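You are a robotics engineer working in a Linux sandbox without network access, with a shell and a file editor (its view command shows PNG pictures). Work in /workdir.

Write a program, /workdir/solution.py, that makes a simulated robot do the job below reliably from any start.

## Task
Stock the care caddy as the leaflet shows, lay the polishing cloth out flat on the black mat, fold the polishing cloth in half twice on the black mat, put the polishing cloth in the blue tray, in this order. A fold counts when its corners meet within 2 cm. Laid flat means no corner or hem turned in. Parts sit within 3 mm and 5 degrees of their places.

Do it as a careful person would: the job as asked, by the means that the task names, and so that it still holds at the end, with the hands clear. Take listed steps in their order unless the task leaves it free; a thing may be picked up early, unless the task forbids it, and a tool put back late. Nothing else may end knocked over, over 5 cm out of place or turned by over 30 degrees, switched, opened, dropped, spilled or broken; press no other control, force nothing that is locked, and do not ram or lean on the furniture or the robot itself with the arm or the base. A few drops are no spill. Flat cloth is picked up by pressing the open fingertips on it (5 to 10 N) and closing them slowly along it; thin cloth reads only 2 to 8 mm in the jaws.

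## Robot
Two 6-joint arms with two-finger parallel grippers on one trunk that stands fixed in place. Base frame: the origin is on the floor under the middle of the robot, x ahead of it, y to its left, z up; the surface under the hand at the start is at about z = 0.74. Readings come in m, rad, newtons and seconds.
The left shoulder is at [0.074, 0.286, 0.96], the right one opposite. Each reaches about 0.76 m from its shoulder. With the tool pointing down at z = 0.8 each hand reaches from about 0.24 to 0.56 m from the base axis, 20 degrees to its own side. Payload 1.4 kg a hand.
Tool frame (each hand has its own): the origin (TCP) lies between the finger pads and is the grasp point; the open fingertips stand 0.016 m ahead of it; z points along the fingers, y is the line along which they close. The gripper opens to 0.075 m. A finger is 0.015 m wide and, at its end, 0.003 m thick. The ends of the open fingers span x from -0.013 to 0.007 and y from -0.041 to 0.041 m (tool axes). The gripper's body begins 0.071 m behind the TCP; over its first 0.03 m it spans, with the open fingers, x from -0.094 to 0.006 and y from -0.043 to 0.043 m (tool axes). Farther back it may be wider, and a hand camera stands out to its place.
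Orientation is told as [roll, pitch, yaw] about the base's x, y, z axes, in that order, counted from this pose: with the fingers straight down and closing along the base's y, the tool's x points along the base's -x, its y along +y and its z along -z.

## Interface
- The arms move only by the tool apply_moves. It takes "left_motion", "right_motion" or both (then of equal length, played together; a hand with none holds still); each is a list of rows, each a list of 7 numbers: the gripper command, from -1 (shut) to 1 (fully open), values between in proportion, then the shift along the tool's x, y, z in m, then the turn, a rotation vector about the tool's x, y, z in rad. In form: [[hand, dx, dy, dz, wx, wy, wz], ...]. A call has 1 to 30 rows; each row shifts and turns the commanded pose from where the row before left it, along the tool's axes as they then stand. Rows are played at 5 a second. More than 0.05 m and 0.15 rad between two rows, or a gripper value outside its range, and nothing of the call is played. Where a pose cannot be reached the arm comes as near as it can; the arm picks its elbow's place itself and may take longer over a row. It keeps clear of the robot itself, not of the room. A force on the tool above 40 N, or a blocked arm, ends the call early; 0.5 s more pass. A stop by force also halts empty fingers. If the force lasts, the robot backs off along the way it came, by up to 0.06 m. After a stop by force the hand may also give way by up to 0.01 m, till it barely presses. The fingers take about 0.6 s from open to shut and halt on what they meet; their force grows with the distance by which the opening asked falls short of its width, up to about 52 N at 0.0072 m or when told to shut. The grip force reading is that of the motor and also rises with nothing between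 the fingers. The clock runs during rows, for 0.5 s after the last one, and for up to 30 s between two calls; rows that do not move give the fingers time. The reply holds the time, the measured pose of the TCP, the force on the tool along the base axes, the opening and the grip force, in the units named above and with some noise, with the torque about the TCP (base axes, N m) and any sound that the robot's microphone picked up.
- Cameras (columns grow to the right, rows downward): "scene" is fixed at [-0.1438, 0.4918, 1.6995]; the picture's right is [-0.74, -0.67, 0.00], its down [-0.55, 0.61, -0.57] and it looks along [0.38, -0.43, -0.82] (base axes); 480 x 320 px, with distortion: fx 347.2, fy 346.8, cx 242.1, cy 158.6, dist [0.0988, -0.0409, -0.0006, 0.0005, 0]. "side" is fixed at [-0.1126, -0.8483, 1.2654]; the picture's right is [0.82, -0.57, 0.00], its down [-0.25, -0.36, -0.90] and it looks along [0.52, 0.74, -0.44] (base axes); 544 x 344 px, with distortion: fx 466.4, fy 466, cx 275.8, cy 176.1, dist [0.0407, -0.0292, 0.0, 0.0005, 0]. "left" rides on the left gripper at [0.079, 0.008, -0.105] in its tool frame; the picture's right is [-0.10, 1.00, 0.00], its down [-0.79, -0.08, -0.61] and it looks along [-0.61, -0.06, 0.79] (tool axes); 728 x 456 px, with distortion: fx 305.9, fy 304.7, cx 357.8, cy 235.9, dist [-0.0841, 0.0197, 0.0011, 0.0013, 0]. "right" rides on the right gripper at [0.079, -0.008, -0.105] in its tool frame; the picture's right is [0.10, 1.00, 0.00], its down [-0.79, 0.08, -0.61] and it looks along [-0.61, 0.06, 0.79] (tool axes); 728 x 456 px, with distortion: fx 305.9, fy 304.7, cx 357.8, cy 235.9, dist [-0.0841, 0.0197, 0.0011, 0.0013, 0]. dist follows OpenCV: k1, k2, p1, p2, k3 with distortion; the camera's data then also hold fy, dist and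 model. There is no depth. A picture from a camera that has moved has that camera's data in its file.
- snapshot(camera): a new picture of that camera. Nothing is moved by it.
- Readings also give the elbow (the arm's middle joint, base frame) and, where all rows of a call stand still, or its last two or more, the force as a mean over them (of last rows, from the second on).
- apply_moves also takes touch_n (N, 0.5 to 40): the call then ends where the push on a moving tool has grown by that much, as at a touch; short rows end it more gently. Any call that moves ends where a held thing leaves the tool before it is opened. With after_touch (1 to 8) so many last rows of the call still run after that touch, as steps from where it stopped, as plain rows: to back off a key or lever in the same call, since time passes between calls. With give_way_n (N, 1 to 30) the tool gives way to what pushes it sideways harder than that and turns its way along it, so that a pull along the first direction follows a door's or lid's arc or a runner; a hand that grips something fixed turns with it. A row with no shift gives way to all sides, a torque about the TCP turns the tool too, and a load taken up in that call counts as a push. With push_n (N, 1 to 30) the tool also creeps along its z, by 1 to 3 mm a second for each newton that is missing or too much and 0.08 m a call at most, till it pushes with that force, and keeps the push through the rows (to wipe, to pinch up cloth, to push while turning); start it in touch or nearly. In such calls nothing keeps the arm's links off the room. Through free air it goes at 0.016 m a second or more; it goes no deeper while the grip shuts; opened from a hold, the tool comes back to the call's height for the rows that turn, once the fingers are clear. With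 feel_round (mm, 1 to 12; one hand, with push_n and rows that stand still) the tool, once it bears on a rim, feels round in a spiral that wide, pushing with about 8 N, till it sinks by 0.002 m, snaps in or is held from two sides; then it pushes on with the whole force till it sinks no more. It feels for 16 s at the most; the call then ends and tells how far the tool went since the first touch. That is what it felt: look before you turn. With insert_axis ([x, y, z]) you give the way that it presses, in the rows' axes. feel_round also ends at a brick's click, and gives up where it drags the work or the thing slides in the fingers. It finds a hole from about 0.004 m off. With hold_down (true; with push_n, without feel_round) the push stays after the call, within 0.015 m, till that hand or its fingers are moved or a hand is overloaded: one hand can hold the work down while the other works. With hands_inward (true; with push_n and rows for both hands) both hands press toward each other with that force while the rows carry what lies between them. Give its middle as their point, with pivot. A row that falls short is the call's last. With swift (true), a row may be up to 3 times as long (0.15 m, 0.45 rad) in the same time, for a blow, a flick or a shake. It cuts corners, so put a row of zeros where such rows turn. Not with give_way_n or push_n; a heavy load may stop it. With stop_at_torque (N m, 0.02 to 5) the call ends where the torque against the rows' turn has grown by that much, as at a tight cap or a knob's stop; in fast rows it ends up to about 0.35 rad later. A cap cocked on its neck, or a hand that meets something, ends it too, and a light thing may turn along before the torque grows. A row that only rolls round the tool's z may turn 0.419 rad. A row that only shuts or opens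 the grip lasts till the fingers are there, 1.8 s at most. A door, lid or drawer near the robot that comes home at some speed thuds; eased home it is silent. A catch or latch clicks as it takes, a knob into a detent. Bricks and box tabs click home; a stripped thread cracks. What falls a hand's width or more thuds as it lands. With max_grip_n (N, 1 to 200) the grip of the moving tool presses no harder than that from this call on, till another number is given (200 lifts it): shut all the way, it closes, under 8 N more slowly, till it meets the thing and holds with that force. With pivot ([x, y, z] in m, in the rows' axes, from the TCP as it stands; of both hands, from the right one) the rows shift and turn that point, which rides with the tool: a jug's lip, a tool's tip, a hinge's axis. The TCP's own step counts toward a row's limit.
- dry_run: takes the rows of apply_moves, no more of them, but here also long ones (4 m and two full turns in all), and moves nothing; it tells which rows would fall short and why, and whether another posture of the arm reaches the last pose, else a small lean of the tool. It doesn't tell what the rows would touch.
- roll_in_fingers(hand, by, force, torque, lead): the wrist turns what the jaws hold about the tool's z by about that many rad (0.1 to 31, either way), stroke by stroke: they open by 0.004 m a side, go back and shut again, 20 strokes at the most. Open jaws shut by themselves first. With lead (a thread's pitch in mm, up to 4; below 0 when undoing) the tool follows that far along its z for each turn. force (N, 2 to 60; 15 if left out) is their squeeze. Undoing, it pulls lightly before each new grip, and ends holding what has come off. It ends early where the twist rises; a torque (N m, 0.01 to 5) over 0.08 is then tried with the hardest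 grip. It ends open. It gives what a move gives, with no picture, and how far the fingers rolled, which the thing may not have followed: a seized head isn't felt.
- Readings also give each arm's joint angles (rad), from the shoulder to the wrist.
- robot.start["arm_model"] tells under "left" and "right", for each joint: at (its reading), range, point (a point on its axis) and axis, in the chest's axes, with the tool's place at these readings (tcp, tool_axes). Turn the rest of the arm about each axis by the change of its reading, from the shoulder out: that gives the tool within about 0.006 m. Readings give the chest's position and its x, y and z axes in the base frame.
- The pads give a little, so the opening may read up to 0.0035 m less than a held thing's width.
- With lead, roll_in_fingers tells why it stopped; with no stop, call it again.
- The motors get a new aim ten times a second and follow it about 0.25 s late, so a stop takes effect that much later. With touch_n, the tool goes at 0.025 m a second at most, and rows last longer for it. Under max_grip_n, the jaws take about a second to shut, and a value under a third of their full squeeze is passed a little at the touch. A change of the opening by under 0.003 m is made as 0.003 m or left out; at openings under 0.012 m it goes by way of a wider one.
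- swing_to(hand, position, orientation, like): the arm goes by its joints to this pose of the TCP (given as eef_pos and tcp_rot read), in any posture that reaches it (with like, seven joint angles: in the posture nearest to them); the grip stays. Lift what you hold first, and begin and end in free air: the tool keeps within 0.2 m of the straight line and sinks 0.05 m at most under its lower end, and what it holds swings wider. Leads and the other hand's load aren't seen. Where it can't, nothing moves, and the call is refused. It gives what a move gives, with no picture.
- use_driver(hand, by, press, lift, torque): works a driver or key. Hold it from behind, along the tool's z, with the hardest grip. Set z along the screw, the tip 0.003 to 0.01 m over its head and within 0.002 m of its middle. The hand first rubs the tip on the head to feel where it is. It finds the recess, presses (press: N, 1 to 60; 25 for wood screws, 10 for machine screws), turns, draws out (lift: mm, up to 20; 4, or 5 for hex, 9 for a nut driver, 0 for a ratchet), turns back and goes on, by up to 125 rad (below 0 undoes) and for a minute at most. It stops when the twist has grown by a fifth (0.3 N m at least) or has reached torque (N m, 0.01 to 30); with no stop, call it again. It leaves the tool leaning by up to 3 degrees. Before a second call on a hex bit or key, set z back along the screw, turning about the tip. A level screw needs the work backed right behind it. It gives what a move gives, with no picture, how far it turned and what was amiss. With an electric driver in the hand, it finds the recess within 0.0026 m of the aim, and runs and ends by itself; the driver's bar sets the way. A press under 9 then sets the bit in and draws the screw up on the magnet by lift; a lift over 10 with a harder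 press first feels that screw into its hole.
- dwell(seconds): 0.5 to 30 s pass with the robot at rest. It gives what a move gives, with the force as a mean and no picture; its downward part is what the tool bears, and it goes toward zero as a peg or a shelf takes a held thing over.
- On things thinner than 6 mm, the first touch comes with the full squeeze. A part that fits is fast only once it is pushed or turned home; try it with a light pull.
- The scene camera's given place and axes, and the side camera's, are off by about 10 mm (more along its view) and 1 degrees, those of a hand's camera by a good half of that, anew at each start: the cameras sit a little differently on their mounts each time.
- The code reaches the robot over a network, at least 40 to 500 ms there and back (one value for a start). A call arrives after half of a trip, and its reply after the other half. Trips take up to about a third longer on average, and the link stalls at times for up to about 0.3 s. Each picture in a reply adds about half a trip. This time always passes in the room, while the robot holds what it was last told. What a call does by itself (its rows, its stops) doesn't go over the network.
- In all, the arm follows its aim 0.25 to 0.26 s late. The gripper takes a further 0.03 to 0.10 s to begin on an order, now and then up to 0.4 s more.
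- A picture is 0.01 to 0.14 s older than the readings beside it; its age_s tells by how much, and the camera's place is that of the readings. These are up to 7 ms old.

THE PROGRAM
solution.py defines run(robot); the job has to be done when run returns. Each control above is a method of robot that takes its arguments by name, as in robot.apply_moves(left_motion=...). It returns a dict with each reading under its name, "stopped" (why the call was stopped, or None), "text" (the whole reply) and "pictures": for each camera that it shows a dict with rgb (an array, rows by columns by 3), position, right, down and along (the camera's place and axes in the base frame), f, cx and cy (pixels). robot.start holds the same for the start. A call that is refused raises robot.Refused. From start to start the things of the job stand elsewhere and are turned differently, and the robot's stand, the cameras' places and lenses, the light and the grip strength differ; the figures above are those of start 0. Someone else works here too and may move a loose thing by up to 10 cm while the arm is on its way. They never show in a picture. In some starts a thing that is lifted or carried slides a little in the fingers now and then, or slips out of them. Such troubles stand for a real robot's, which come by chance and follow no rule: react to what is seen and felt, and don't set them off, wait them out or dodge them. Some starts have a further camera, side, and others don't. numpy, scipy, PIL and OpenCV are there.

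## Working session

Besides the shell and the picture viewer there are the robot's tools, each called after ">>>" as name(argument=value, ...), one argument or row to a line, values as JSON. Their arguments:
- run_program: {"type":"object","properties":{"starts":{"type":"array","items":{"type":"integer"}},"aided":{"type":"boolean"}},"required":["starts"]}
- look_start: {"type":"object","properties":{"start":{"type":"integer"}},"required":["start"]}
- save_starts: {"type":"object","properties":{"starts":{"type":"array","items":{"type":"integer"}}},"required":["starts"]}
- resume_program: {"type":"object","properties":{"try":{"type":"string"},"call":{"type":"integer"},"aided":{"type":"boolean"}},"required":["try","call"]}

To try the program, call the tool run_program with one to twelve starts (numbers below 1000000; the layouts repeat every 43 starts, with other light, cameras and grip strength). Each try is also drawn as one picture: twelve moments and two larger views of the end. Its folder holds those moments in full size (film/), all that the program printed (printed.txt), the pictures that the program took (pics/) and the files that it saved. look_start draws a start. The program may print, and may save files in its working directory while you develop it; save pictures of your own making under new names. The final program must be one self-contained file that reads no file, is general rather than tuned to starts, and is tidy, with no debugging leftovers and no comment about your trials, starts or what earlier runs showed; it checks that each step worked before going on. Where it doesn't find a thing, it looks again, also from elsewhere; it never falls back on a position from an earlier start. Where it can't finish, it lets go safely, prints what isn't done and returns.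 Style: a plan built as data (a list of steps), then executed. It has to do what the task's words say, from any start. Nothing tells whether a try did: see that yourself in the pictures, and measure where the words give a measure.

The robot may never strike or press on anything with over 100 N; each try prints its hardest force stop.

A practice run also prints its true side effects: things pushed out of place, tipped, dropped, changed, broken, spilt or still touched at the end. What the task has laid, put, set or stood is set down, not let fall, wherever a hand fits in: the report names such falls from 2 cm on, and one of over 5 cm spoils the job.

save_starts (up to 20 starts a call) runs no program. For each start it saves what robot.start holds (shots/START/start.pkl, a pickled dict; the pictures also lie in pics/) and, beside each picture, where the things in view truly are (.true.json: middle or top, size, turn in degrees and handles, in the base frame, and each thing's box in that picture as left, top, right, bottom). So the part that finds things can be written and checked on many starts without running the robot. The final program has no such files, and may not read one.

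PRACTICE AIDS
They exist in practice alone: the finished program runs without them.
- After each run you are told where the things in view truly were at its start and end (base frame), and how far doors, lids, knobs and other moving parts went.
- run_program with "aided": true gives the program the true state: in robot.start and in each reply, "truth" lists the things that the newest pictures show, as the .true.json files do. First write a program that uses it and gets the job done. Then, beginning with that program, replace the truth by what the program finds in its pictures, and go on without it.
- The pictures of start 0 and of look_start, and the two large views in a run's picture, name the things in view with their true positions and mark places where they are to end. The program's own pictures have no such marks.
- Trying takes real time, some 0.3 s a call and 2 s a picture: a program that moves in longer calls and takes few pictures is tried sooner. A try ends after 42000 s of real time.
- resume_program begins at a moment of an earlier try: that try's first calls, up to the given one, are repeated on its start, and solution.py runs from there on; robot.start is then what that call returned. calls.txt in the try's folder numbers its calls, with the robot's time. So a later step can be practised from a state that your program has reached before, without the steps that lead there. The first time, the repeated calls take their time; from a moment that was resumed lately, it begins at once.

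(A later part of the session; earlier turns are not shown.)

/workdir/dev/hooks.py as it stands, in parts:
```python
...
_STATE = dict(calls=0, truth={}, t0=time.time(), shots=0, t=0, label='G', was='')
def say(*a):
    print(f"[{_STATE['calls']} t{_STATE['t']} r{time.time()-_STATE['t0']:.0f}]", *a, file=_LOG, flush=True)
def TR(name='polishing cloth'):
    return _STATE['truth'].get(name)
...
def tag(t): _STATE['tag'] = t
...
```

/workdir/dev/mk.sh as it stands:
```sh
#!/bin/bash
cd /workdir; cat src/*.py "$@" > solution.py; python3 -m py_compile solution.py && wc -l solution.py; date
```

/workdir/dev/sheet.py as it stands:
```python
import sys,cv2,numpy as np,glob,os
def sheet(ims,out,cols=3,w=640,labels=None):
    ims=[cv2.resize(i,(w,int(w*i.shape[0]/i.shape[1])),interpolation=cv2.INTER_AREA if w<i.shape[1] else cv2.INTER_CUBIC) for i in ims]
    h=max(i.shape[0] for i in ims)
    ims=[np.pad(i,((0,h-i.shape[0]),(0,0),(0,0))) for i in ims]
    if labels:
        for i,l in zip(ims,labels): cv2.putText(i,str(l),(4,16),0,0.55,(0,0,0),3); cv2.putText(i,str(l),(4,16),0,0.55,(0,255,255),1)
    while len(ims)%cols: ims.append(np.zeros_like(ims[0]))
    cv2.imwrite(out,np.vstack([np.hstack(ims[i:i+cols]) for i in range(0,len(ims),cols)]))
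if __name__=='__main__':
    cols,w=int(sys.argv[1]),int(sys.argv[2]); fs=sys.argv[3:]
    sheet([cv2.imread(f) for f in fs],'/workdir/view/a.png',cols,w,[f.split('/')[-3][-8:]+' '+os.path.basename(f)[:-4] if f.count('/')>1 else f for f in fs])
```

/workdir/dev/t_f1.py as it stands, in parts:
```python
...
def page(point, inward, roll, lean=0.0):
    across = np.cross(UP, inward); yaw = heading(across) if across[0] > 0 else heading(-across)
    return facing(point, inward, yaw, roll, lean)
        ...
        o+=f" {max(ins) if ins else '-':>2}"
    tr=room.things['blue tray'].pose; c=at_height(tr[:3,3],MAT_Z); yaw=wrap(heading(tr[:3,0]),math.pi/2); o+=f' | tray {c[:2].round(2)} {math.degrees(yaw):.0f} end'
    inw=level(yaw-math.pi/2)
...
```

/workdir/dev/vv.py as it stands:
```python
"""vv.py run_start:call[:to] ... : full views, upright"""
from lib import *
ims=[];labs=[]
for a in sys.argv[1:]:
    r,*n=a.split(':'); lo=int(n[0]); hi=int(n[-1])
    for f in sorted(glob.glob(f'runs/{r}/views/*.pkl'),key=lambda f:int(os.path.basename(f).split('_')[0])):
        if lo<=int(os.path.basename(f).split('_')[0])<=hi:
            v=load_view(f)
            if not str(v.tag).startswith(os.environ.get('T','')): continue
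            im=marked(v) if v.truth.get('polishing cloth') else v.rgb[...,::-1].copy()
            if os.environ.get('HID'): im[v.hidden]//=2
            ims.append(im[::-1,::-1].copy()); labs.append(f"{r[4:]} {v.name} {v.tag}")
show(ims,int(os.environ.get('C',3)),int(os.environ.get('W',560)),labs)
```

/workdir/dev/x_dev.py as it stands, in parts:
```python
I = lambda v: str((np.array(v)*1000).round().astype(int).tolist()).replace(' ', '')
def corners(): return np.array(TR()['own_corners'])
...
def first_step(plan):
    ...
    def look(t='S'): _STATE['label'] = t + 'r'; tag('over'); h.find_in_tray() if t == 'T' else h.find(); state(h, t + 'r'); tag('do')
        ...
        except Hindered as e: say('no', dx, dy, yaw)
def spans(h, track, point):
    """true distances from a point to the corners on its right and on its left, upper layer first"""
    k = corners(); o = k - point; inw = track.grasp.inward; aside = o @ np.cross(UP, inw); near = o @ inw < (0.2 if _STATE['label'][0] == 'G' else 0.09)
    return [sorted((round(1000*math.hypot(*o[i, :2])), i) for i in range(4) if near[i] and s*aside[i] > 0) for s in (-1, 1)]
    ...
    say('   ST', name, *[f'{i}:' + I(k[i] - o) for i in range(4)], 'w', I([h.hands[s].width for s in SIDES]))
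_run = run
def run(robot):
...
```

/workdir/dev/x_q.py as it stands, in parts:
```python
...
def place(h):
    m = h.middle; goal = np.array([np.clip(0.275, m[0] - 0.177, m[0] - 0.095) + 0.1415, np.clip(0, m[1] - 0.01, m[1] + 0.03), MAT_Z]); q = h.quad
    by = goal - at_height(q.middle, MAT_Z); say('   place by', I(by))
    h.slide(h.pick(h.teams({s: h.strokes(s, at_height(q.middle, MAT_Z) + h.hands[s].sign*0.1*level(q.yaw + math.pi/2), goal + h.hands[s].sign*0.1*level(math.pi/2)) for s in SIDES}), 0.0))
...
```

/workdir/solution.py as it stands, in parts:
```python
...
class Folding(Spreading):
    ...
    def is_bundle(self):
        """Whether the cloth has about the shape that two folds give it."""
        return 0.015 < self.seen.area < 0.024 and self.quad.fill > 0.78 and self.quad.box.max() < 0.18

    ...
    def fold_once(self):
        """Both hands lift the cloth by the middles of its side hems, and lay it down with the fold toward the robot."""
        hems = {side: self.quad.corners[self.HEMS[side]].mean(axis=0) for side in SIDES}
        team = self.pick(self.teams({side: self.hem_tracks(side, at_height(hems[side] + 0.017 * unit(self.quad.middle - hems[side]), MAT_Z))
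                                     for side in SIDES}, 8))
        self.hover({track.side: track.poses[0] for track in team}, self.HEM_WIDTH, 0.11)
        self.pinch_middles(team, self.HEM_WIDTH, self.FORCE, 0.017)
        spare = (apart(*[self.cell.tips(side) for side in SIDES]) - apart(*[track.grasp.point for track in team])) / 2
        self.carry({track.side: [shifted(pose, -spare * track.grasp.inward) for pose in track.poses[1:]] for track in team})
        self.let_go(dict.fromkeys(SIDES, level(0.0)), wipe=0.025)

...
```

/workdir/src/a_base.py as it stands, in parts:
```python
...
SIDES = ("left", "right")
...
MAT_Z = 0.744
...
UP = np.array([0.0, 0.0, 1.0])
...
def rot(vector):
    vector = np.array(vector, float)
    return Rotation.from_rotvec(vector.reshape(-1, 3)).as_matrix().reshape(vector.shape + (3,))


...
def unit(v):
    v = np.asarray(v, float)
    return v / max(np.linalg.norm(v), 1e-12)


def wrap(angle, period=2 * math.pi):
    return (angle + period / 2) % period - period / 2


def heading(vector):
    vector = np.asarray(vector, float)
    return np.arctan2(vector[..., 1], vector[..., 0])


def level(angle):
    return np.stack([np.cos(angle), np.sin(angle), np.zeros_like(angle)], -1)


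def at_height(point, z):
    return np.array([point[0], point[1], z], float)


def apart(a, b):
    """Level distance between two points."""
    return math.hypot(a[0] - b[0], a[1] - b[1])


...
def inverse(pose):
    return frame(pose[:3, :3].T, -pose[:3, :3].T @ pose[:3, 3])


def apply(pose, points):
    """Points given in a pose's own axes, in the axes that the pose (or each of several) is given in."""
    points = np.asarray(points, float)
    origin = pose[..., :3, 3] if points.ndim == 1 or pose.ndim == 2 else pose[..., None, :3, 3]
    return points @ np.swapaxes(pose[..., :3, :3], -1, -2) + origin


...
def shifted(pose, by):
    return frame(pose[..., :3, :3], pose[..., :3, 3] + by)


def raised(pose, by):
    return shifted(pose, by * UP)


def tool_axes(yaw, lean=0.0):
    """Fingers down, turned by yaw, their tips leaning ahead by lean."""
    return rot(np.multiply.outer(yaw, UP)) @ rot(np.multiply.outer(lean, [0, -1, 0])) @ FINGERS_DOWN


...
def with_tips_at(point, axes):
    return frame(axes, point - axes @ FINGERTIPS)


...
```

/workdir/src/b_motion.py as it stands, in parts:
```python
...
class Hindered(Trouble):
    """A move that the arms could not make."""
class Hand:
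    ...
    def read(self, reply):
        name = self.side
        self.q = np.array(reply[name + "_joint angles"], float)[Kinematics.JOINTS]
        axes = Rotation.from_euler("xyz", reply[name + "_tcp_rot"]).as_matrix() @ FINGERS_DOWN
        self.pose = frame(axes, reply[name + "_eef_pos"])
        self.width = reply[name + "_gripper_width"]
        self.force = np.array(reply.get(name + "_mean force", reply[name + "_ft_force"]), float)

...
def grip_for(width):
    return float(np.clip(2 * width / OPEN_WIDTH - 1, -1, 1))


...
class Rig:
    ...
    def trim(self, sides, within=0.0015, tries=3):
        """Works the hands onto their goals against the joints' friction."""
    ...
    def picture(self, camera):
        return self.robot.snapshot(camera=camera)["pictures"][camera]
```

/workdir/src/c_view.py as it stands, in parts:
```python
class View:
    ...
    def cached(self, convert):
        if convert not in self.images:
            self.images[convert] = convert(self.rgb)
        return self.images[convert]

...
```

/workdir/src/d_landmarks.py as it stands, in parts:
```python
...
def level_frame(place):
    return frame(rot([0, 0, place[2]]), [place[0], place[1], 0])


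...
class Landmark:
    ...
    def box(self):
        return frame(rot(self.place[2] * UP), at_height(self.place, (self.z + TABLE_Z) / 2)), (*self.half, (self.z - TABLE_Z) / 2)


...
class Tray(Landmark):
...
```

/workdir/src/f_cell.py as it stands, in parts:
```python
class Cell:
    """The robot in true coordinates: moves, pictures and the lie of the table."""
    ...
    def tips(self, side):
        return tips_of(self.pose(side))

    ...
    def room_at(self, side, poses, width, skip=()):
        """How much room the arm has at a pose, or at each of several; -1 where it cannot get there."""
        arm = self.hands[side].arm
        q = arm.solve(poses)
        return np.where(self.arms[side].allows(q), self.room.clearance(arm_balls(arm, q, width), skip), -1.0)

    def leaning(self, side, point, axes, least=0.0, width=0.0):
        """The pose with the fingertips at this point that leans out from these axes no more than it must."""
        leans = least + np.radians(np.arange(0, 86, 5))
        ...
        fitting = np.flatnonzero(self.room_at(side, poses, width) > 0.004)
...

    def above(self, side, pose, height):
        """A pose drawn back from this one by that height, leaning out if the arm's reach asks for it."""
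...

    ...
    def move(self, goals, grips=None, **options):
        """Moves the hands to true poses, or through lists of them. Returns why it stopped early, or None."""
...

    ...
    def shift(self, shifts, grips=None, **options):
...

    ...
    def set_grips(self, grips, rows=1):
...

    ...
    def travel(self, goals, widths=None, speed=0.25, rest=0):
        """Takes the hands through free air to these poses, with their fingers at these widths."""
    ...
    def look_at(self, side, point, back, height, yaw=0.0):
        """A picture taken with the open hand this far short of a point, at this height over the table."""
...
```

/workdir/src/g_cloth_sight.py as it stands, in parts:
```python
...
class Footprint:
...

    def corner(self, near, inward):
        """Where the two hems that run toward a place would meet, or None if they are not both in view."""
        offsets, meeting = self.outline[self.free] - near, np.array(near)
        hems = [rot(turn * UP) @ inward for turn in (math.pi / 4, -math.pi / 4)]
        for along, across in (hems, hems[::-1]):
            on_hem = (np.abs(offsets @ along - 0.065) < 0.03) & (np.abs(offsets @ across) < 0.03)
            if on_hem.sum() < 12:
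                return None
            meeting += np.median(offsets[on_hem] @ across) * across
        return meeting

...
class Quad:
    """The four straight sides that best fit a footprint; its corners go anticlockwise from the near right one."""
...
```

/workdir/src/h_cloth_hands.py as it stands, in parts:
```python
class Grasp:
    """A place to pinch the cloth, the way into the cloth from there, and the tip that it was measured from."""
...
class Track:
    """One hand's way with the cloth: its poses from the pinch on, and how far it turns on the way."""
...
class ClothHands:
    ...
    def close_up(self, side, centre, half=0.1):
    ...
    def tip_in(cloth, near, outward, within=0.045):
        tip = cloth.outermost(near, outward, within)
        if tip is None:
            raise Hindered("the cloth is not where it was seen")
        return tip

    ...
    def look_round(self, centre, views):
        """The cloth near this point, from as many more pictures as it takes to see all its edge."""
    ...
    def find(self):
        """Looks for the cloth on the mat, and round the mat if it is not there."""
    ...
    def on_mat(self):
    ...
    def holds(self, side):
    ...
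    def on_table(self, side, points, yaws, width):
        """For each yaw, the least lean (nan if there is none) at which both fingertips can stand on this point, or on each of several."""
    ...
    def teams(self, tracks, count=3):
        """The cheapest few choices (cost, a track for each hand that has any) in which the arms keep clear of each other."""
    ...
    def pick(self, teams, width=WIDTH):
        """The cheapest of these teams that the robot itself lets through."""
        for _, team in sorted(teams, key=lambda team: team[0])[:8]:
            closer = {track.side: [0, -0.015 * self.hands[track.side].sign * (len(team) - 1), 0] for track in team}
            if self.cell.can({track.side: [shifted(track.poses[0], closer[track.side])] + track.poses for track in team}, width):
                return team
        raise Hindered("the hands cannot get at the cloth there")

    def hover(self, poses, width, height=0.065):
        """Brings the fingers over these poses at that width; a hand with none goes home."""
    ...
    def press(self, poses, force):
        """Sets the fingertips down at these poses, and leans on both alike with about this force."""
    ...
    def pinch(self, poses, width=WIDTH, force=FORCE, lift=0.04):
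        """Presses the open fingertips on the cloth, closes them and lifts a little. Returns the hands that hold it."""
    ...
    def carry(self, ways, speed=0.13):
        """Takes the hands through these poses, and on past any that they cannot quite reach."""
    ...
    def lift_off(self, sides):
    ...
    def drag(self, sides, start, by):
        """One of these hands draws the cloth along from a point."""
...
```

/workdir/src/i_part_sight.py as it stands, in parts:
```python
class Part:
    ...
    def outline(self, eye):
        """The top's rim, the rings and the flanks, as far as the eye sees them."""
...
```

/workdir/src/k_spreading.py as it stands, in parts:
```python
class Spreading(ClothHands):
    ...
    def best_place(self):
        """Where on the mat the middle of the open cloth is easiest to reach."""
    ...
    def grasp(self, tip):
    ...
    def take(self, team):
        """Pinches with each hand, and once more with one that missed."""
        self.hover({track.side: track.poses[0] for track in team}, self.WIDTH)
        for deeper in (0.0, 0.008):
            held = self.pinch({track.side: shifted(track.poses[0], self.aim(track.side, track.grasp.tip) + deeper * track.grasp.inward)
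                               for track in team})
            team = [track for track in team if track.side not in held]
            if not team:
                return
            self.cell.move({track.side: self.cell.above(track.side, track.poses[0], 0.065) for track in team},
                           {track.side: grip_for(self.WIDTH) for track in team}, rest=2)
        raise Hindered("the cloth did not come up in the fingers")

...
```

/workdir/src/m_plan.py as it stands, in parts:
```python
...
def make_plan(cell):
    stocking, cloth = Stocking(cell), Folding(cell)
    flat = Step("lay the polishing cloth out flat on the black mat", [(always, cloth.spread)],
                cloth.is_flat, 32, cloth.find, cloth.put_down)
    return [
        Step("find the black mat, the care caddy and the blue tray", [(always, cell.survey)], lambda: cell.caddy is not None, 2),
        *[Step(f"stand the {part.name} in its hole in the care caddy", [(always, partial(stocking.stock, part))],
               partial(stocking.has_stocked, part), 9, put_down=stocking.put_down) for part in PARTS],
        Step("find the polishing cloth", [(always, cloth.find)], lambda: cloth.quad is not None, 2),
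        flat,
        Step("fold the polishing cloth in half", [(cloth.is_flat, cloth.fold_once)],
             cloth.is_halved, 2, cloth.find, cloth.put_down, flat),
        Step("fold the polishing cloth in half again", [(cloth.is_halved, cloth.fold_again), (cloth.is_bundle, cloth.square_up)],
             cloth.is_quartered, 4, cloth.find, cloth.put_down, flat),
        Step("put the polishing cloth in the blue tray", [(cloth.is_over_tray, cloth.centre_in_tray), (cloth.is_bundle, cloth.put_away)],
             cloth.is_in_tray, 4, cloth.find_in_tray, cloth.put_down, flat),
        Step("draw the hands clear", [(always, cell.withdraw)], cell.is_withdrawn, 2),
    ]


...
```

```bash
cd /workdir; sed -i "s/'blue tray'/'tray'/" dev/t_f1.py; ./py dev/t_f1.py | tail -17
```

```text
(0.353, -0.12) xe 0.310 F1roll 25 25 | grip 70 70 70 | tray [0.29 0.25] 1 end (-20, 50) - -
(0.353, -0.07) xe 0.310 F1roll 25 25 | grip 70 70 70 | tray [0.29 0.29] 6 end (-20, 15) - -
(0.353, -0.02) xe 0.310 F1roll 25 25 | grip 70 70 70 | tray [0.28 0.34] 4 end (-20, 50) (35, 50) (45, 45)
(0.353, 0.03) xe 0.310 F1roll 25 25 | grip 70 70 70 | tray [0.28 0.35] -5 end (-20, 50) (20, 50) (25, 45)
(0.353, 0.08) xe 0.310 F1roll 25 25 | grip 70 70 70 | tray [0.3  0.41] -7 end (-20, 40) (-20, 45) (-15, 45)
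(0.353, 0.13) xe 0.310 F1roll 25 25 | grip 70 70 70 | tray [0.28 0.48] -9 end (-20, 30) (-20, 35) (-20, 35)
(0.403, -0.12) xe 0.310 F1roll 25 25 | grip 70 70 70 | tray [0.33 0.22] 2 end (-20, 50) (-20, 50) (-20, 45)
(0.403, -0.07) xe 0.310 F1roll 25 25 | grip 70 70 70 | tray [0.35 0.25] 1 end (-20, 50) (-20, 50) (-20, 45)
(0.403, -0.02) xe 0.310 F1roll 25 25 | grip 70 70 70 | tray [0.34 0.32] 1 end (-20, 50) (-20, 50) (-20, 45)
(0.403, 0.03) xe 0.310 F1roll 25 25 | grip 70 70 70 | tray [0.33 0.37] 1 end (-20, 50) (-20, 50) (-20, 45)
(0.403, 0.08) xe 0.310 F1roll 25 25 | grip 70 70 70 | tray [0.36 0.42] 2 end (-20, 40) (-20, 45) (-20, 45)
(0.453, -0.12) xe 0.318 F1roll 30 30 | grip 70 70 70 | tray [0.4  0.21] 11 end (-20, 50) (-20, 50) (-20, 45)
(0.453, -0.07) xe 0.318 F1roll 30 30 | grip 70 70 70 | tray [0.39 0.27] 3 end (-20, 50) (-20, 50) (-20, 45)
(0.453, -0.02) xe 0.318 F1roll 30 30 | grip 70 70 70 | tray [0.4  0.29] 3 end (-20, 50) (-20, 50) (-20, 45)
(0.453, 0.03) xe 0.318 F1roll 30 30 | grip 70 70 70 | tray [0.39 0.39] -9 end (-20, 30) (-20, 40) (-20, 45)
(0.503, -0.02) xe 0.368 F1roll 40 40 | grip 70 70 70 | tray [0.44 0.32] -7 end (-20, 30) (-20, 45) (-20, 45)
(0.503, 0.08) xe 0.368 F1roll 40 40 | grip 70 70 70 | tray [0.45 0.4 ] -6 end (-20, 20) (-20, 30) (-20, 40)
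```

```bash
cd /workdir; cat > src/l_folding.py <<'E'


def rolled(axes, toward, roll):
    """These axes, tipped so that the fingers point that way by this angle, or by each of several."""
    return rot(np.multiply.outer(roll, np.cross(toward, UP))) @ axes


def facing(point, inward, roll, lean=0.17):
    """The pose with the fingertips at this point that closes toward the robot's right, and points that way by roll."""
    return with_tips_at(point, rolled(tool_axes(heading(inward) + math.pi / 2, lean), inward, roll))


class Folding(Spreading):
    """Folding the flat cloth twice, and putting it away."""

    # The way of the fingers as they lay the doubled cloth down, as (distance before the end, height, roll).
    LAYING = [(0.215, 0.18, 0.35), (0.215, 0.14, 0.7), (0.13, 0.11, 0.7), (0.07, 0.07, 0.6), (0.03, 0.032, 0.5), (0.0, 0.012, 0.4)]
    HEMS, HEM_WIDTH, HEM_INSET = {"left": [2, 3], "right": [0, 1]}, 0.038, 0.017
    EDGE_ROLL = 1.05

    def is_halved(self):
        quad = self.quad
        return self.on_mat() and quad.fill > 0.93 and 0.13 < quad.box.min() < 0.156 and 0.275 < quad.size[1] < 0.3

    def is_bundle(self):
        """Whether the cloth has about the shape that two folds give it."""
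        return 0.015 < self.seen.area < 0.024 and self.quad.fill > 0.78 and self.quad.box.max() < 0.18

    def is_quartered(self):
        return self.is_bundle() and self.on_mat() and self.quad.fill > 0.92 and self.quad.box.max() < 0.153

    def in_tray_axes(self, points):
        return apply(inverse(level_frame(self.cell.tray.place)), points)[..., :2]

    def is_over_tray(self):
        return self.is_bundle() and np.abs(self.in_tray_axes(self.seen.middle)).max() < 0.07

    def is_in_tray(self):
        return self.is_bundle() and np.abs(self.in_tray_axes(self.seen.outline)).max() < Tray.half[0] + 0.003

    def edge_middle(self, side, near, inward):
        """The middle of the cloth's edge near a point, and half its length, from a close picture."""
        cloth, across = self.close_up(side, near + 0.04 * inward, 0.2), np.cross(UP, inward)
        offsets = cloth.outline[cloth.free] - near
        depth, aside = offsets @ inward, offsets @ across
        edge = (np.abs(aside) < 0.045) & (np.abs(depth) < 0.045)
        start = np.median(depth[edge]) if edge.sum() > 10 else np.nan
        ends = [(np.abs(depth - start - 0.05) < 0.028) & (sign * aside > 0.03) for sign in (-1, 1)]
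        if min(end.sum() for end in ends) < 15:
            raise Hindered("the cloth is not where it was seen")
        right, left = [np.polyfit(depth[end] - start, aside[end], 1)[1] for end in ends]
        return at_height(near + start * inward + (left + right) / 2 * across, MAT_Z), (left - right) / 2

    def let_slip(self, sides, way, wipe=0.038):
        """Opens the fingers a little, and draws them off the cloth's edge so that they lay it flat."""
        self.cell.set_grips(dict.fromkeys(sides, grip_for(0.018)), 3)
        self.cell.shift(dict.fromkeys(sides, wipe * way), speed=0.06)
        self.lift_off(sides)

    def hem_tracks(self, side, hem):
        """Tracks on which a hand lifts the cloth by the middle of a side hem, and lays it down square to the robot."""
        cell, quad, sign = self.cell, self.quad, self.hands[side].sign
        inward = level(quad.yaw - sign * math.pi / 2)
        point = at_height(hem + self.HEM_INSET * inward, MAT_Z)
        end = np.array([max(self.middle[0] - 0.135, 0.31), self.best_place()[1] + sign * (apart(point, quad.middle) + 0.005), MAT_Z])
        stations = [(point + rise * UP, quad.yaw, 0.0) for rise in (0.07, 0.13, 0.18)]
        stations += [(end + [back, 0, rise], 0.0, roll) for back, rise, roll in self.LAYING]
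        tracks = []
        for askew, lean in itertools.product((0.0, 0.2, 0.4), (0.15, 0.27, 0.0)):
            turn = -sign * (math.pi / 2 - askew)
            first = with_tips_at(point, tool_axes(quad.yaw + turn, lean))
            if cell.room_at(side, first, self.HEM_WIDTH) > 0.002:
                poses = [cell.leaning(side, spot, rolled(tool_axes(yaw + turn, lean), level(0.0), roll), width=0.01) for spot, yaw, roll in stations]
                if not any(pose is None for pose in poses):
                    tracks.append(Track(side, Grasp(point, inward), 3 * askew + abs(lean - 0.15), [first] + poses))
        return tracks

    def pinch_hems(self, tracks):
        """Each hand pinches its hem in the middle; one that misses tries again."""
        self.hover({track.side: track.poses[0] for track in tracks}, self.HEM_WIDTH, 0.11)
        for _ in range(3):
            poses = {}
            for track in tracks:
                middle, _ = self.edge_middle(track.side, track.grasp.point, track.grasp.inward)
                poses[track.side] = with_tips_at(middle + self.HEM_INSET * track.grasp.inward, track.poses[0][:3, :3])
            held = self.pinch(poses, self.HEM_WIDTH, self.FORCE, 0.022)
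            tracks = [track for track in tracks if track.side not in held]
            if not tracks:
                return
            self.cell.move({track.side: self.cell.above(track.side, track.poses[0], 0.09) for track in tracks},
                           {track.side: grip_for(self.HEM_WIDTH) for track in tracks}, rest=2)
        raise Hindered("the cloth did not come up in the fingers")

    def fold_once(self):
        """Both hands lift the cloth by the middles of its side hems, and lay it down with the fold toward the robot."""
        team = self.pick(self.teams({side: self.hem_tracks(side, self.quad.corners[self.HEMS[side]].mean(axis=0)) for side in SIDES}, 8))
        self.pinch_hems(team); stage(self, SIDES, 'pinched')
        spare = (apart(*[self.cell.tips(side) for side in SIDES]) - apart(*[track.grasp.point for track in team])) / 2
        ways = {track.side: [shifted(pose, -spare * track.grasp.inward) for pose in track.poses[1:]] for track in team}
        for a, b in itertools.pairwise([0] + STOPS + [9]): self.carry({s: w[a:b] for s, w in ways.items()}); stage(self, SIDES, f'lay{b}')
        self.let_slip(SIDES, level(math.pi))

    def upright(self, point, inward, least=0.0):
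        """The left hand's pose at this point that is rolled toward inward no less than this, and no more than it must be."""
        for lean in (0.17, 0.0, 0.35, 0.52):
            poses = facing(point, inward, least + np.radians(np.arange(0, 61, 5)), lean)
            fitting = np.flatnonzero(self.cell.room_at("left", poses, 0.02) > 0.003)
            if len(fitting):
                return poses[fitting[0]]
        raise Hindered("the hands cannot get at the cloth there")

    def sight_edge(self, near, inward, pose):
        """Holds the left hand open over this pose, and finds the middle of an edge from there."""
        self.hover({"left": pose}, 0.07, 0.09)
        return self.edge_middle("left", near, inward)

    def raise_hump(self, edge, inward):
        """Pushes the cloth's edge together so that it stays arched, with room for a finger under it."""
        cell = self.cell
        pose = with_tips_at(edge + 0.01 * inward, tool_axes(heading(inward), self.on_table("left", edge, [heading(inward)], 0.07)[0]))
        edge, half = self.sight_edge(edge, inward, pose)
        edge = edge - HUMP_ASIDE * np.cross(UP, inward)
        pose = with_tips_at(edge + 0.01 * inward, pose[:3, :3])
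        self.press({"left": pose}, 10.0)
        cell.set_grips({"left": grip_for(0.03)}, 6); stage(self, ["left"], 'hump')
        cell.move({"left": [raised(pose, 0.012), raised(pose, 0.045)]}, speed=0.1)
        return edge, half + HUMP_ASIDE

    def take_edge(self, edge, inward, width, clear):
        """Slides the left hand's lower finger under the cloth's edge, this far clear of the mat, and shuts the other on it."""
        cell = self.cell
        jaws = edge + (width / 2 + 0.003) * (math.sin(self.EDGE_ROLL) * UP + math.cos(self.EDGE_ROLL) * inward)
        over, before, under = [facing(jaws + depth * inward + rise * UP, inward, self.EDGE_ROLL)
                               for depth, rise in ((-0.03, 0.04), (-0.02, clear + 0.002), (0.013, clear))]
        cell.travel({"left": over}, {"left": width})
        cell.move({"left": before}, speed=0.12, rest=1)
        cell.rig.trim(["left"]); stage(self, ["left"], 'before')
        cell.move({"left": under}, speed=0.06, rest=1); stage(self, ["left"], 'under')
        cell.set_grips({"left": -1.0}, 6); stage(self, ["left"], 'shut')
        if not self.holds("left"):
            cell.move({"left": over}, {"left": grip_for(width)})
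            raise Hindered("the cloth's edge did not come between the fingers")

    def fold_again(self):
        """The left hand takes the left end of the halved cloth, and turns it over onto the right end like a page."""
        start, goal = [at_height(self.quad.corners[self.HEMS[side]].mean(axis=0), MAT_Z) for side in SIDES]
        inward = unit(goal - start)
        last = self.upright(goal - 0.012 * inward + 0.014 * UP, inward, -0.35)
        goal, half = self.sight_edge(goal, -inward, last)
        start, beside = self.raise_hump(start, inward)
        end = goal + (half - beside + SHRINK) * np.cross(UP, inward) - SHORT * inward + 0.014 * UP
        middle, radius, way = at_height((start + goal) / 2, MAT_Z + 0.005), 0.126, []
        for angle in np.radians([20, 35, 50, 65, 80, 95, 110, 125, 140, 152, 163]):
            reach = radius * (1 - 0.12 * math.sin(2 * angle) ** 2 if angle < math.pi / 2 else 0.98)
            point = middle + reach * (0.6 * math.sin(angle) * UP - math.cos(angle) * inward)
            way.append(self.upright(point + angle / math.pi * (end - goal) @ np.outer(*[np.cross(UP, inward)] * 2), inward,
                                    np.clip(math.pi / 2 - angle - 0.6 * math.sin(angle), -0.6, self.EDGE_ROLL)))
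        self.take_edge(start, inward, 0.038, 0.003)
        self.carry({"left": way[:6]}, 0.1); stage(self, ["left"], 'top')
        self.carry({"left": way[6:] + [with_tips_at(end, last[:3, :3])]}, 0.1); stage(self, ["left"], 'placed')
        self.let_slip(["left"], inward)

    def find_tray(self):
        view = self.cell.look_at("left", self.cell.tray.place, 0.04, 0.26)
        self.cell.tray = self.cell.find(Tray, "left", [view], ndimage.binary_dilation(view.cached(clothiness) > 0.7, iterations=4))
        return view

    def find_in_tray(self):
        view = self.find_tray()
        self.seen = self.look_round(at_height(self.cell.tray.place, MAT_Z), [view])
        if self.seen.area < 0.006 or not self.seen.free.all():
            return self.find()
        self.quad = Quad(self.seen)

    def centre_in_tray(self):
        middle = at_height(self.cell.tray.place, MAT_Z)
        off = (self.seen.middle - middle) * [1, 1, 0]
        self.drag(["left"], self.seen.middle - 0.035 * unit(off), -off)

    def put_away(self):
        """The left hand takes the folded cloth by its second fold, and draws it over the rim into the tray."""
        cell, quad = self.cell, self.quad
        self.find_tray()
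        fold, inward = at_height(quad.corners[self.HEMS["left"]].mean(axis=0), MAT_Z), level(quad.yaw - math.pi / 2)
        fold, _ = self.sight_edge(fold, inward, self.upright(fold + 0.01 * UP, inward))
        along = level(wrap(cell.tray.place[2], math.pi / 2) + math.pi / 2)
        end = at_height(cell.tray.place, MAT_Z) + 0.06 * along
        rim = end - 0.15 * along
        way = [self.upright(fold + 0.02 * inward + 0.045 * UP, inward, 0.9)]
        way += [self.upright(point + rise * UP, -along, roll) for point, rise, roll in (
            (rim, 0.055, 0.6), (end - 0.05 * along, 0.05, 0.3), (end, 0.03, 0.2), (end, 0.018, 0.2))]
        self.take_edge(fold, inward, 0.044, 0.001)
        self.carry({"left": way[:2]}, 0.1); stage(self, ["left"], 'rim')
        self.carry({"left": way[2:]}, 0.1); stage(self, ["left"], 'in')
        cell.set_grips({"left": grip_for(0.03)}, 3)
        self.lift_off(["left"])
E
sed -i 's/\[(cloth.is_halved, cloth.fold_again), (cloth.is_bundle, cloth.square_up)\]/[(cloth.is_halved, cloth.fold_again)]/' src/m_plan.py
python3 - <<'E'
s=open('/workdir/dev/x_dev.py').read()
i=s.index('def spans('); j=s.index('_run = run')
s=s[:i]+'''STOPS, HUMP_ASIDE, SHRINK, SHORT, WATCH = [], 0.005, 0.009, 0.022, True
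def stage(h, sides, name):
    if not TR() or not WATCH: return
    t = _STATE['tag']; tag('st ' + name); [h.cell.look(s) for s in sides[:1]]; tag(t); k = corners(); o = np.mean([h.cell.tips(s) for s in sides], axis=0)
    say('   ST', name, *[f'{i}:' + I(k[i] - at_height(o, MAT_Z)) for i in range(4)], 'z', I(o[2] - MAT_Z), 'w', I([h.hands[s].width*10 for s in sides]), 'top', I(TR()['top_z'] - MAT_Z), 'F', h.hands[sides[0]].force.round(0))
def knob(**k): globals().update(k)
'''+s[j:]
open('/workdir/dev/x_dev.py','w').write(s)
E
python3 --version; ls dev/x_*; cat > dev/x_smoke.py <<'E'
def smoke(robot):
    cell = Cell(robot); plan = make_plan(cell); global _WORDS; _WORDS = ['cloth']; first_step(plan); h = _STATE['cloth']
    def put(c, a, b):
        _STATE['fake'] = np.array(c[:2]) + np.array([[-a, -b], [a, -b], [a, b], [-a, b]]); tag('over'); h.find(); say(I(h.quad.size), I(h.quad.middle))
    m = h.best_place(); put(m, .143, .143); h.fold_once()
    c = [max(h.middle[0] - 0.135, 0.31) + 0.06, m[1]]; put(c, .073, .143); h.fold_again()
    put([c[0], c[1] - 0.07], .073, .073); h.put_away(); say('OK')
_run = smoke
E
dev/mk.sh dev/hooks.py dev/x_dev.py dev/x_smoke.py; ./py dev/fake.py 5 2500
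```

```text
Python 3.13.15
dev/x_c.py
dev/x_calib.py
dev/x_cloth1.py
dev/x_cloth2.py
dev/x_cloth3.py
dev/x_cloth4.py
dev/x_cloth5.py
dev/x_common.py
dev/x_dev.py
dev/x_dry.py
dev/x_e.py
dev/x_f.py
dev/x_fold1.py
dev/x_fold2.py
dev/x_fold3.py
dev/x_fric.py
dev/x_g.py
dev/x_h.py
dev/x_iron.py
dev/x_lib.py
dev/x_p.py
dev/x_probe.py
dev/x_q.py
dev/x_r.py
dev/x_run.py
dev/x_s.py
dev/x_sim.py
dev/x_smoke.py
dev/x_smoke2.py
dev/x_stock.py
dev/x_t.py
dev/x_two.py
dev/x_v.py
2855 solution.py
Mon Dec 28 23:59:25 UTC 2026
[17 t16.2 r5] [281,284] [380,-63,747]
[31 t28.6 r6]    ST pinched 0:[74,134,0] 1:[74,-146,0] 2:[-146,-146,0] 3:[-146,134,0] z 26 w [30,30] top 59 F [1. 0. 1.]
[33 t35.0 r6]    ST lay9 0:[159,126,0] 1:[159,-154,0] 2:[-61,-154,0] 3:[-61,126,0] z 5 w [30,30] top 59 F [1. 0. 1.]
[39 t41.2 r6] [145,287] [370,-64,747]
[52 t58.4 r7]    ST hump 0:[108,-2,0] 1:[108,-282,0] 2:[-112,-282,0] 3:[-112,-2,0] z -31 w [300] top 59 F [1. 0. 1.]
[59 t68.0 r7]    ST before 0:[111,-22,0] 1:[111,-302,0] 2:[-109,-302,0] 3:[-109,-22,0] z 28 w [380] top 59 F [1. 0. 1.]
[61 t69.4 r7]    ST under 0:[104,14,0] 1:[104,-266,0] 2:[-116,-266,0] 3:[-116,14,0] z 22 w [380] top 59 F [1. 0. 1.]
[63 t71.2 r7]    ST shut 0:[104,14,0] 1:[104,-266,0] 2:[-116,-266,0] 3:[-116,14,0] z 22 w [30] top 59 F [1. 0. 1.]
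[65 t75.2 r7]    ST top 0:[92,142,0] 1:[92,-138,0] 2:[-128,-138,0] 3:[-128,142,0] z 82 w [30] top 59 F [1. 0. 1.]
[67 t77.6 r7]    ST placed 0:[71,247,0] 1:[71,-33,0] 2:[-149,-33,0] 3:[-149,247,0] z 18 w [30] top 59 F [1. 0. 1.]
[73 t85.2 r8] [145,144] [371,-135,747]
[83 t95.8 r9] CRASH File "/workdir/solution.py", line 2845, in run | File "/workdir/solution.py", line 2854, in smoke | File "/workdir/solution.py", line 2634, in put_away | File "/workdir/solution.py", line 2616, in find_tray | File "/workdir/solution.py", line 1161, in find
[83 t95.8 r9] END
/workdir/dev/fake.py:35: DeprecationWarning: Arrays of 2-dimensional vectors are deprecated. Use arrays of 3-dimensional vectors instead. (deprecated in NumPy 2.0)
  k=np.array(S._STATE['fake']); im[np.all([np.cross(b-a,P[...,:2]-a)>0 for a,b in zip(k,np.roll(k,-1,0))],axis=0)]=(240,200,90)
```

```bash
cd /workdir; sed -i 's/0.009, 0.022, True/0.009, 0.024, True/' dev/x_dev.py; sed -i 's/    m = h.best_place(); put/    h.find_tray = lambda: None; m = h.best_place(); put/' dev/x_smoke.py; dev/mk.sh dev/hooks.py dev/x_dev.py dev/x_smoke.py; for s in 5 0 3 4 6 8; do ./py dev/fake.py $s 200 2>&1 | grep -v -i "deprec\|np.cross" | tail -3| cut -c1-200; done; echo "135 118_start5 123 look();knob(STOPS=[4,5,6,7]);h.fold_once();look('F');h.fold_again();look('G');h.put_away();look('T')" >> dev/resume.txt; dev/mk.sh dev/hooks.py dev/x_dev.py
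```

```text
2855 solution.py
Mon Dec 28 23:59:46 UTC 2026
.py", line 2845, in run | File "/workdir/solution.py", line 2854, in smoke | File "/workdir/solution.py", line 2641, in put_away | File "/workdir/solution.py", line 2561, in upright
[75 t89.2 r8] END

y", line 2849, in smoke | File "/workdir/solution.py", line 2810, in first_step | File "/workdir/solution.py", line 1206, in survey | File "/workdir/solution.py", line 1161, in find
[22 t23.6 r4] END

53, in smoke | File "/workdir/solution.py", line 2600, in fold_again | File "/workdir/solution.py", line 2566, in sight_edge | File "/workdir/solution.py", line 2501, in edge_middle
[41 t44.6 r6] END

53, in smoke | File "/workdir/solution.py", line 2600, in fold_again | File "/workdir/solution.py", line 2566, in sight_edge | File "/workdir/solution.py", line 2501, in edge_middle
[41 t45.2 r7] END

53, in smoke | File "/workdir/solution.py", line 2600, in fold_again | File "/workdir/solution.py", line 2566, in sight_edge | File "/workdir/solution.py", line 2501, in edge_middle
[41 t44.8 r7] END

53, in smoke | File "/workdir/solution.py", line 2600, in fold_again | File "/workdir/solution.py", line 2566, in sight_edge | File "/workdir/solution.py", line 2501, in edge_middle
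[41 t44.6 r7] END

2847 solution.py
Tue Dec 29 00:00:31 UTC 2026
```

>>> resume_program(
  try="118_start5",
  call=123,
  aided=true,
)

```text
start 5: the program ran to its end; ended at 328 s after 54 calls; force stops 0; side effects: none; picture: runs/135_start5/film.png
truly, at the start (base frame, m): floor oil bottle middle [0.219, -0.456, 0.79], turned -174.0 degrees; beeswax jar middle [0.288, -0.432, 0.76], turned 9.0 degrees; felt buffer middle [0.3, -0.551, 0.764], turned -9.0 degrees; light stain pot middle [0.24, -0.352, 0.763], turned -49.0 degrees; dark stain pot middle [0.279, -0.297, 0.763], turned -172.0 degrees; polishing cloth middle [0.47, 0.301, 0.76], its own corners [[0.431, 0.285, 0.741], [0.487, 0.192, 0.741], [0.421, 0.252, 0.747], [0.538, 0.385, 0.743]], 22% lying open; black mat top [0.353, -0.07, 0.744], turned -90.0 degrees; tray top [0.283, 0.285, 0.744], turned -92.0 degrees; care caddy middle [0.423, -0.395, 0.753], turned -90.0 degrees; blue tray middle [0.283, 0.285, 0.75], turned -92.0 degrees; leaflet middle [0.679, -0.193, 0.873], turned -100.0 degrees
truly, at the end (base frame, m): floor oil bottle middle [0.219, -0.456, 0.79], turned -174.0 degrees; beeswax jar middle [0.288, -0.432, 0.76], turned 9.0 degrees; felt buffer middle [0.3, -0.551, 0.764], turned -9.0 degrees; light stain pot middle [0.24, -0.352, 0.763], turned -49.0 degrees; dark stain pot middle [0.279, -0.297, 0.763], turned -172.0 degrees; polishing cloth middle [0.36, -0.052, 0.746], its own corners [[0.422, -0.196, 0.751], [0.433, 0.088, 0.745], [0.423, 0.09, 0.746], [0.426, -0.196, 0.753]], 50% lying open; black mat top [0.353, -0.07, 0.744], turned -90.0 degrees; tray top [0.283, 0.285, 0.744], turned -92.0 degrees; blue tray middle [0.283, 0.285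, 0.75], turned -92.0 degrees; care caddy middle [0.423, -0.395, 0.753], turned -90.0 degrees
```

```bash
cd /workdir; cat runs/135_start5/log.txt | cut -c1-260; grep -n "def edge_middle" -A14 solution.py | grep -n "Hindered"
```

```text
[126 t233.7 r10] STATE Sr open 0.99 area 0.0807 sides [285,286,279,281] fill 0.971 dent 3 yaw -1 off [7,-1] miss [0,3,1,2] blunt [3,4,2,2] true [-13,6,9,-6] z [1,1,1,1]
[139 t254.1 r88]    ST pinched 0:[-138,-148,1] 1:[-141,137,1] 2:[112,137,1] 3:[111,-151,2] z 20 w [21,20] top 31 F [-0.  1. -1.]
[141 t258.2 r117]    ST lay4 0:[-3,-146,52] 1:[-17,134,49] 2:[-10,136,59] 3:[7,-150,54] z 181 w [21,20] top 191 F [-0. -0. -0.]
[143 t260.7 r132]    ST lay5 0:[-2,-147,8] 1:[-12,133,3] 2:[-8,136,18] 3:[8,-151,14] z 137 w [21,20] top 144 F [1. 0. 0.]
[145 t263.2 r147]    ST lay6 0:[41,-149,2] 1:[51,133,1] 2:[41,135,2] 3:[50,-150,1] z 108 w [21,20] top 115 F [ 1. -2. -0.]
[147 t265.5 r161]    ST lay7 0:[78,-148,5] 1:[85,135,1] 2:[76,136,2] 3:[85,-149,6] z 71 w [21,20] top 79 F [ 1. -1.  0.]
[149 t268.2 r178]    ST lay9 0:[107,-149,7] 1:[118,136,1] 2:[109,137,2] 3:[111,-149,9] z 15 w [21,20] top 25 F [-0. -1.  1.]
[155 t277.2 r208] STATE Fr open 0.5 area 0.0421 sides [146,289,142,291] fill 0.987 dent 1 yaw -0 box [146,292] mat 1 MEET {21:10,30:4} z [7,1,2,9]
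[157 t283.3 r215] ERROR File "solution.py", line 2820, in first_step | File "solution.py", line 2600, in fold_again | File "solution.py", line 2566, in sight_edge | File "solution.py", line 2501, in edge_middle
[160 t288.6 r225] STATE Gr open 0.5 area 0.0421 sides [146,289,142,291] fill 0.987 dent 1 yaw -0 box [146,292] mat 1 MEET {21:10,30:4} z [7,1,2,9]
[164 t298.5 r239] ERROR File "solution.py", line 2820, in first_step | File "solution.py", line 2636, in put_away | File "solution.py", line 2566, in sight_edge | File "solution.py", line 2501, in edge_middle
[177 t326.2 r278] STATE Tr open 0.5 area 0.0421 sides [146,289,142,291] fill 0.988 dent 1 yaw -0 box [146,292] mat 1 MEET {21:10,30:4} z [7,1,2,9] tray [168,494] mid [92,-348] top 0.757
[177 t326.2 r278] END
10:2501-            raise Hindered("the cloth is not where it was seen")
```

```bash
cd /workdir; ls runs/135_start5/views | tr '\n' ' '; cat dev/lib.py | head -40; ./py dev/vv.py 135_start5:157:157
```

```text
125_left.pkl 126_right.pkl 129_left.pkl 130_right.pkl 139_left.pkl 141_left.pkl 143_left.pkl 145_left.pkl 147_left.pkl 149_left.pkl 154_left.pkl 155_right.pkl 157_left.pkl 159_left.pkl 160_right.pkl 162_left.pkl 164_left.pkl 166_left.pkl 168_left.pkl 170_left.pkl 172_left.pkl 174_left.pkl 176_left.pkl 177_right.pkl import sys,pickle,glob,json,os
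_ns={}
for f in sorted(glob.glob('/workdir/src/*.py')): exec(compile(open(f).read(),f,'exec'),globals())
sys.path.insert(0,'/workdir/dev')
from sheet import sheet
np.set_printoptions(precision=4,suppress=True,linewidth=160)
def start(s): return pickle.load(open(f'/workdir/shots/{s}/start.pkl','rb'))
def truth(s):
    th={}
    for f in glob.glob(f'/workdir/shots/{s}/pics/*.true.json'):
        for t in json.load(open(f))['things']: th[t['name']]=t
    return th
STARTS=sorted(int(x) for x in os.listdir('/workdir/shots'))
def zoom(im,x0,y0,x1,y1,k=3,step=20,gain=1.0):
    c=cv2.resize(np.clip(im[y0:y1,x0:x1]*gain,0,255).astype(np.uint8),None,fx=k,fy=k,interpolation=cv2.INTER_CUBIC)
    for x in range(-(-x0//step)*step,x1,step):
        X=int((x-x0+.5)*k); cv2.line(c,(X,0),(X,8),(0,0,255)); cv2.putText(c,str(x),(X-12,20),0,0.38,(0,0,255))
        for y in range(-(-y0//step)*step,y1,step): cv2.circle(c,(X,int((y-y0+.5)*k)),1,(0,0,255),-1)
    for y in range(-(-y0//step)*step,y1,step):
        Y=int((y-y0+.5)*k); cv2.putText(c,str(y),(0,Y+4),0,0.38,(0,0,255))
    return c
def load_view(f):
    d=pickle.load(open(f,'rb')); v=View.__new__(View); v.__dict__.update(d); v.images={}
    v.rgb=cv2.imdecode(d['png'],1); v.hidden=np.unpackbits(d['hid'])[:v.height*v.width].reshape(v.height,v.width)>0
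    return v
def views(run,tag=None):
    vs=[load_view(f) for f in sorted(glob.glob(f'{run}/views/*.pkl'))]
    return [v for v in vs if tag is None or str(v.tag).startswith(tag)]
def marked(v):
    im=v.rgb[...,::-1].copy(); c=v.truth.get('polishing cloth')
    if c:
        for i,p in enumerate(v.project(np.array(c['own_corners']))):
            if np.isfinite(p).all() and abs(p).max()<3000: cv2.circle(im,tuple(np.round(p).astype(int)),7,[(0,0,255),(255,0,0),(255,0,255),(255,255,0)][i],2)
    return im
def ortho(vs,centre,half=0.27,z=MAT_Z+0.003,step=0.001):
    g=level_grid([*centre[:2],0],(half,half),step,z); acc=np.zeros(g.shape,np.float32); best=np.full(g.shape[:2],-9.0)
    for v in vs:
        px=v.project(g); ok=sample((~v.hidden).astype(np.float32),px)>.99
        d=g-v.pose[:3,3]; sc=np.where(ok,-np.linalg.norm(d[...,:2],axis=2),-9); up=sc>best
        acc[up]=sample(v.rgb,px)[up]; best=np.maximum(best,sc)
```

View /workdir/view/a.png

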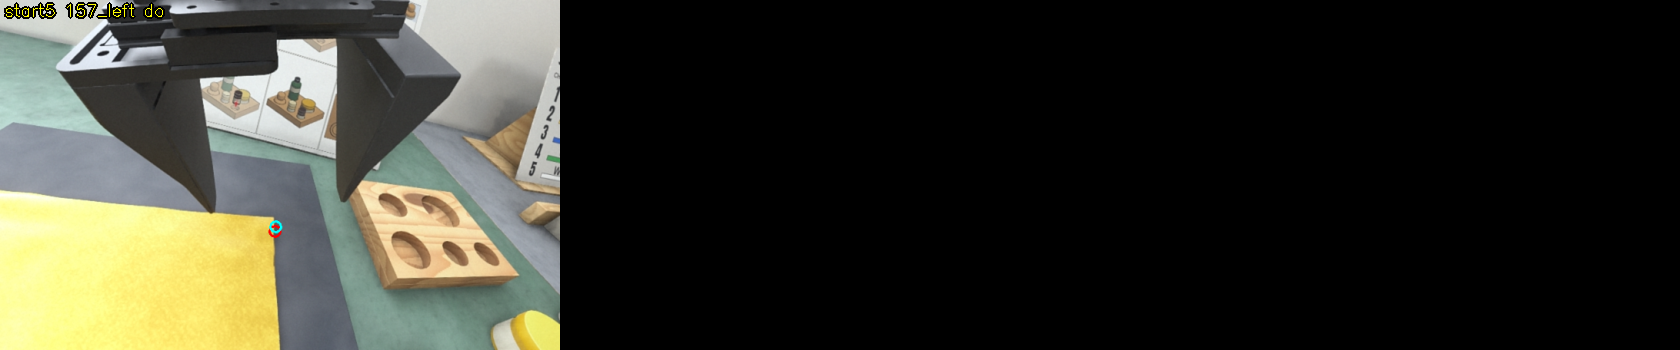

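```bash
cd /workdir; python3 - <<'E'
p='/workdir/src/l_folding.py'; s=open(p).read()
def rep(a,b):
    global s
    assert a in s,a
    s=s.replace(a,b)
i=s.index('    def sight_edge('); j=s.index('    def take_edge(')
s=s[:i]+'''    def sight_corner(self, i, pose):
        """Holds the left hand open over this pose, and finds a corner of the cloth from there."""
        self.hover({"left": pose}, 0.07, 0.09)
        near = self.quad.corners[i]
        corner = self.close_up("left", near, 0.12).corner(near, self.quad.inwards[i], 0.038)
        if corner is None:
            raise Hindered("the cloth is not where it was seen")
        say('   corner', i, I(corner - near))
        return at_height(corner, MAT_Z)

    def raise_hump(self, beside, inward):
        """Pushes the cloth's left edge together, this far from its far corner, so that it stays arched with room for a finger."""
        cell, edge = self.cell, at_height(self.quad.corners[2] + beside, MAT_Z)
        axes = tool_axes(heading(inward), self.on_table("left", edge, [heading(inward)], 0.07)[0])
        edge = self.sight_corner(2, with_tips_at(edge, axes)) + beside
        pose = with_tips_at(edge + 0.01 * inward, axes)
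        self.press({"left": pose}, 10.0)
        cell.set_grips({"left": grip_for(0.03)}, 6); stage(self, ["left"], 'hump')
        cell.move({"left": [raised(pose, 0.012), raised(pose, 0.045)]}, speed=0.1)
        return edge

'''+s[j:]
i=s.index('        start, goal = [at_height(self.quad.corners[self.HEMS'); j=s.index('        self.take_edge(start, inward, 0.038')
s=s[:i]+'''        corners, ahead, inward = self.quad.corners, level(self.quad.yaw), level(self.quad.yaw - math.pi / 2)
        placing = (SHRINK - BESIDE) * ahead - SHORT * inward + 0.014 * UP
        last = self.upright(at_height(corners[1], MAT_Z) + placing, inward, -0.35)
        end = self.sight_corner(1, last) + placing
        start = self.raise_hump(-BESIDE * ahead, inward)
        way = []
        for angle in np.radians([20, 35, 50, 65, 80, 95, 110, 125, 140, 152, 163]):
            reach = 0.126 * (1 - 0.12 * math.sin(2 * angle) ** 2 if angle < math.pi / 2 else 0.98)
            point = start + (0.139 - reach * math.cos(angle)) * inward + (0.005 + 0.6 * reach * math.sin(angle)) * UP
            way.append(self.upright(point + angle / math.pi * ((end - start) @ ahead) * ahead, inward,
                                    np.clip(math.pi / 2 - angle - 0.6 * math.sin(angle), -0.6, self.EDGE_ROLL)))
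'''+s[j:]
rep('''        fold, inward = at_height(quad.corners[self.HEMS["left"]].mean(axis=0), MAT_Z), level(quad.yaw - math.pi / 2)
        fold, _ = self.sight_edge(fold, inward, self.upright(fold + 0.01 * UP, inward))
''','''        inward, beside = level(quad.yaw - math.pi / 2), (quad.corners[3] - quad.corners[2]) / 2
        fold = self.sight_corner(2, self.upright(quad.corners[2] + beside + 0.01 * UP, inward)) + beside
''')
rep('''    def edge_middle(self, side, near, inward):
        """The middle of the cloth's edge near a point, and half its length, from a close picture."""''','''    def edge_middle(self, side, near, inward):
        """The middle of the cloth's edge near a point, from a close picture."""''')
rep("(left + right) / 2 * across, MAT_Z), (left - right) / 2","(left + right) / 2 * across, MAT_Z)")
rep("middle, _ = self.edge_middle","middle = self.edge_middle")
open(p,'w').write(s)
p='/workdir/src/g_cloth_sight.py'; s=open(p).read()
rep("def corner(self, near, inward):","def corner(self, near, inward, reach):")
rep("offsets @ along - 0.065","offsets @ along - reach")
open(p,'w').write(s)
E
grep -n "\.corner(" src/*.py; sed -i 's/STOPS, HUMP_ASIDE, SHRINK, SHORT, WATCH = \[\], 0.005/STOPS, BESIDE, SHRINK, SHORT, WATCH = [], 0.076/' dev/x_dev.py;  dev/mk.sh dev/hooks.py dev/x_dev.py dev/x_smoke.py; for s in 5 3 4 6 8; do ./py dev/fake.py $s 200 2>&1 | grep -v -i "deprec\|np.cross" | tail -3| cut -c1-200; done
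```

```text
src/l_folding.py:116:        corner = self.close_up("left", near, 0.12).corner(near, self.quad.inwards[i], 0.038)
2858 solution.py
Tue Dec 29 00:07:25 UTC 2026
.py", line 2848, in run | File "/workdir/solution.py", line 2857, in smoke | File "/workdir/solution.py", line 2644, in put_away | File "/workdir/solution.py", line 2561, in upright
[75 t88.8 r8] END

[91 t106.2 r8] OK
[91 t106.2 r8] END

[91 t106.4 r8] OK
[91 t106.4 r8] END

[91 t106.2 r8] OK
[91 t106.2 r8] END

[91 t106.0 r7] OK
[91 t106.0 r7] END
```

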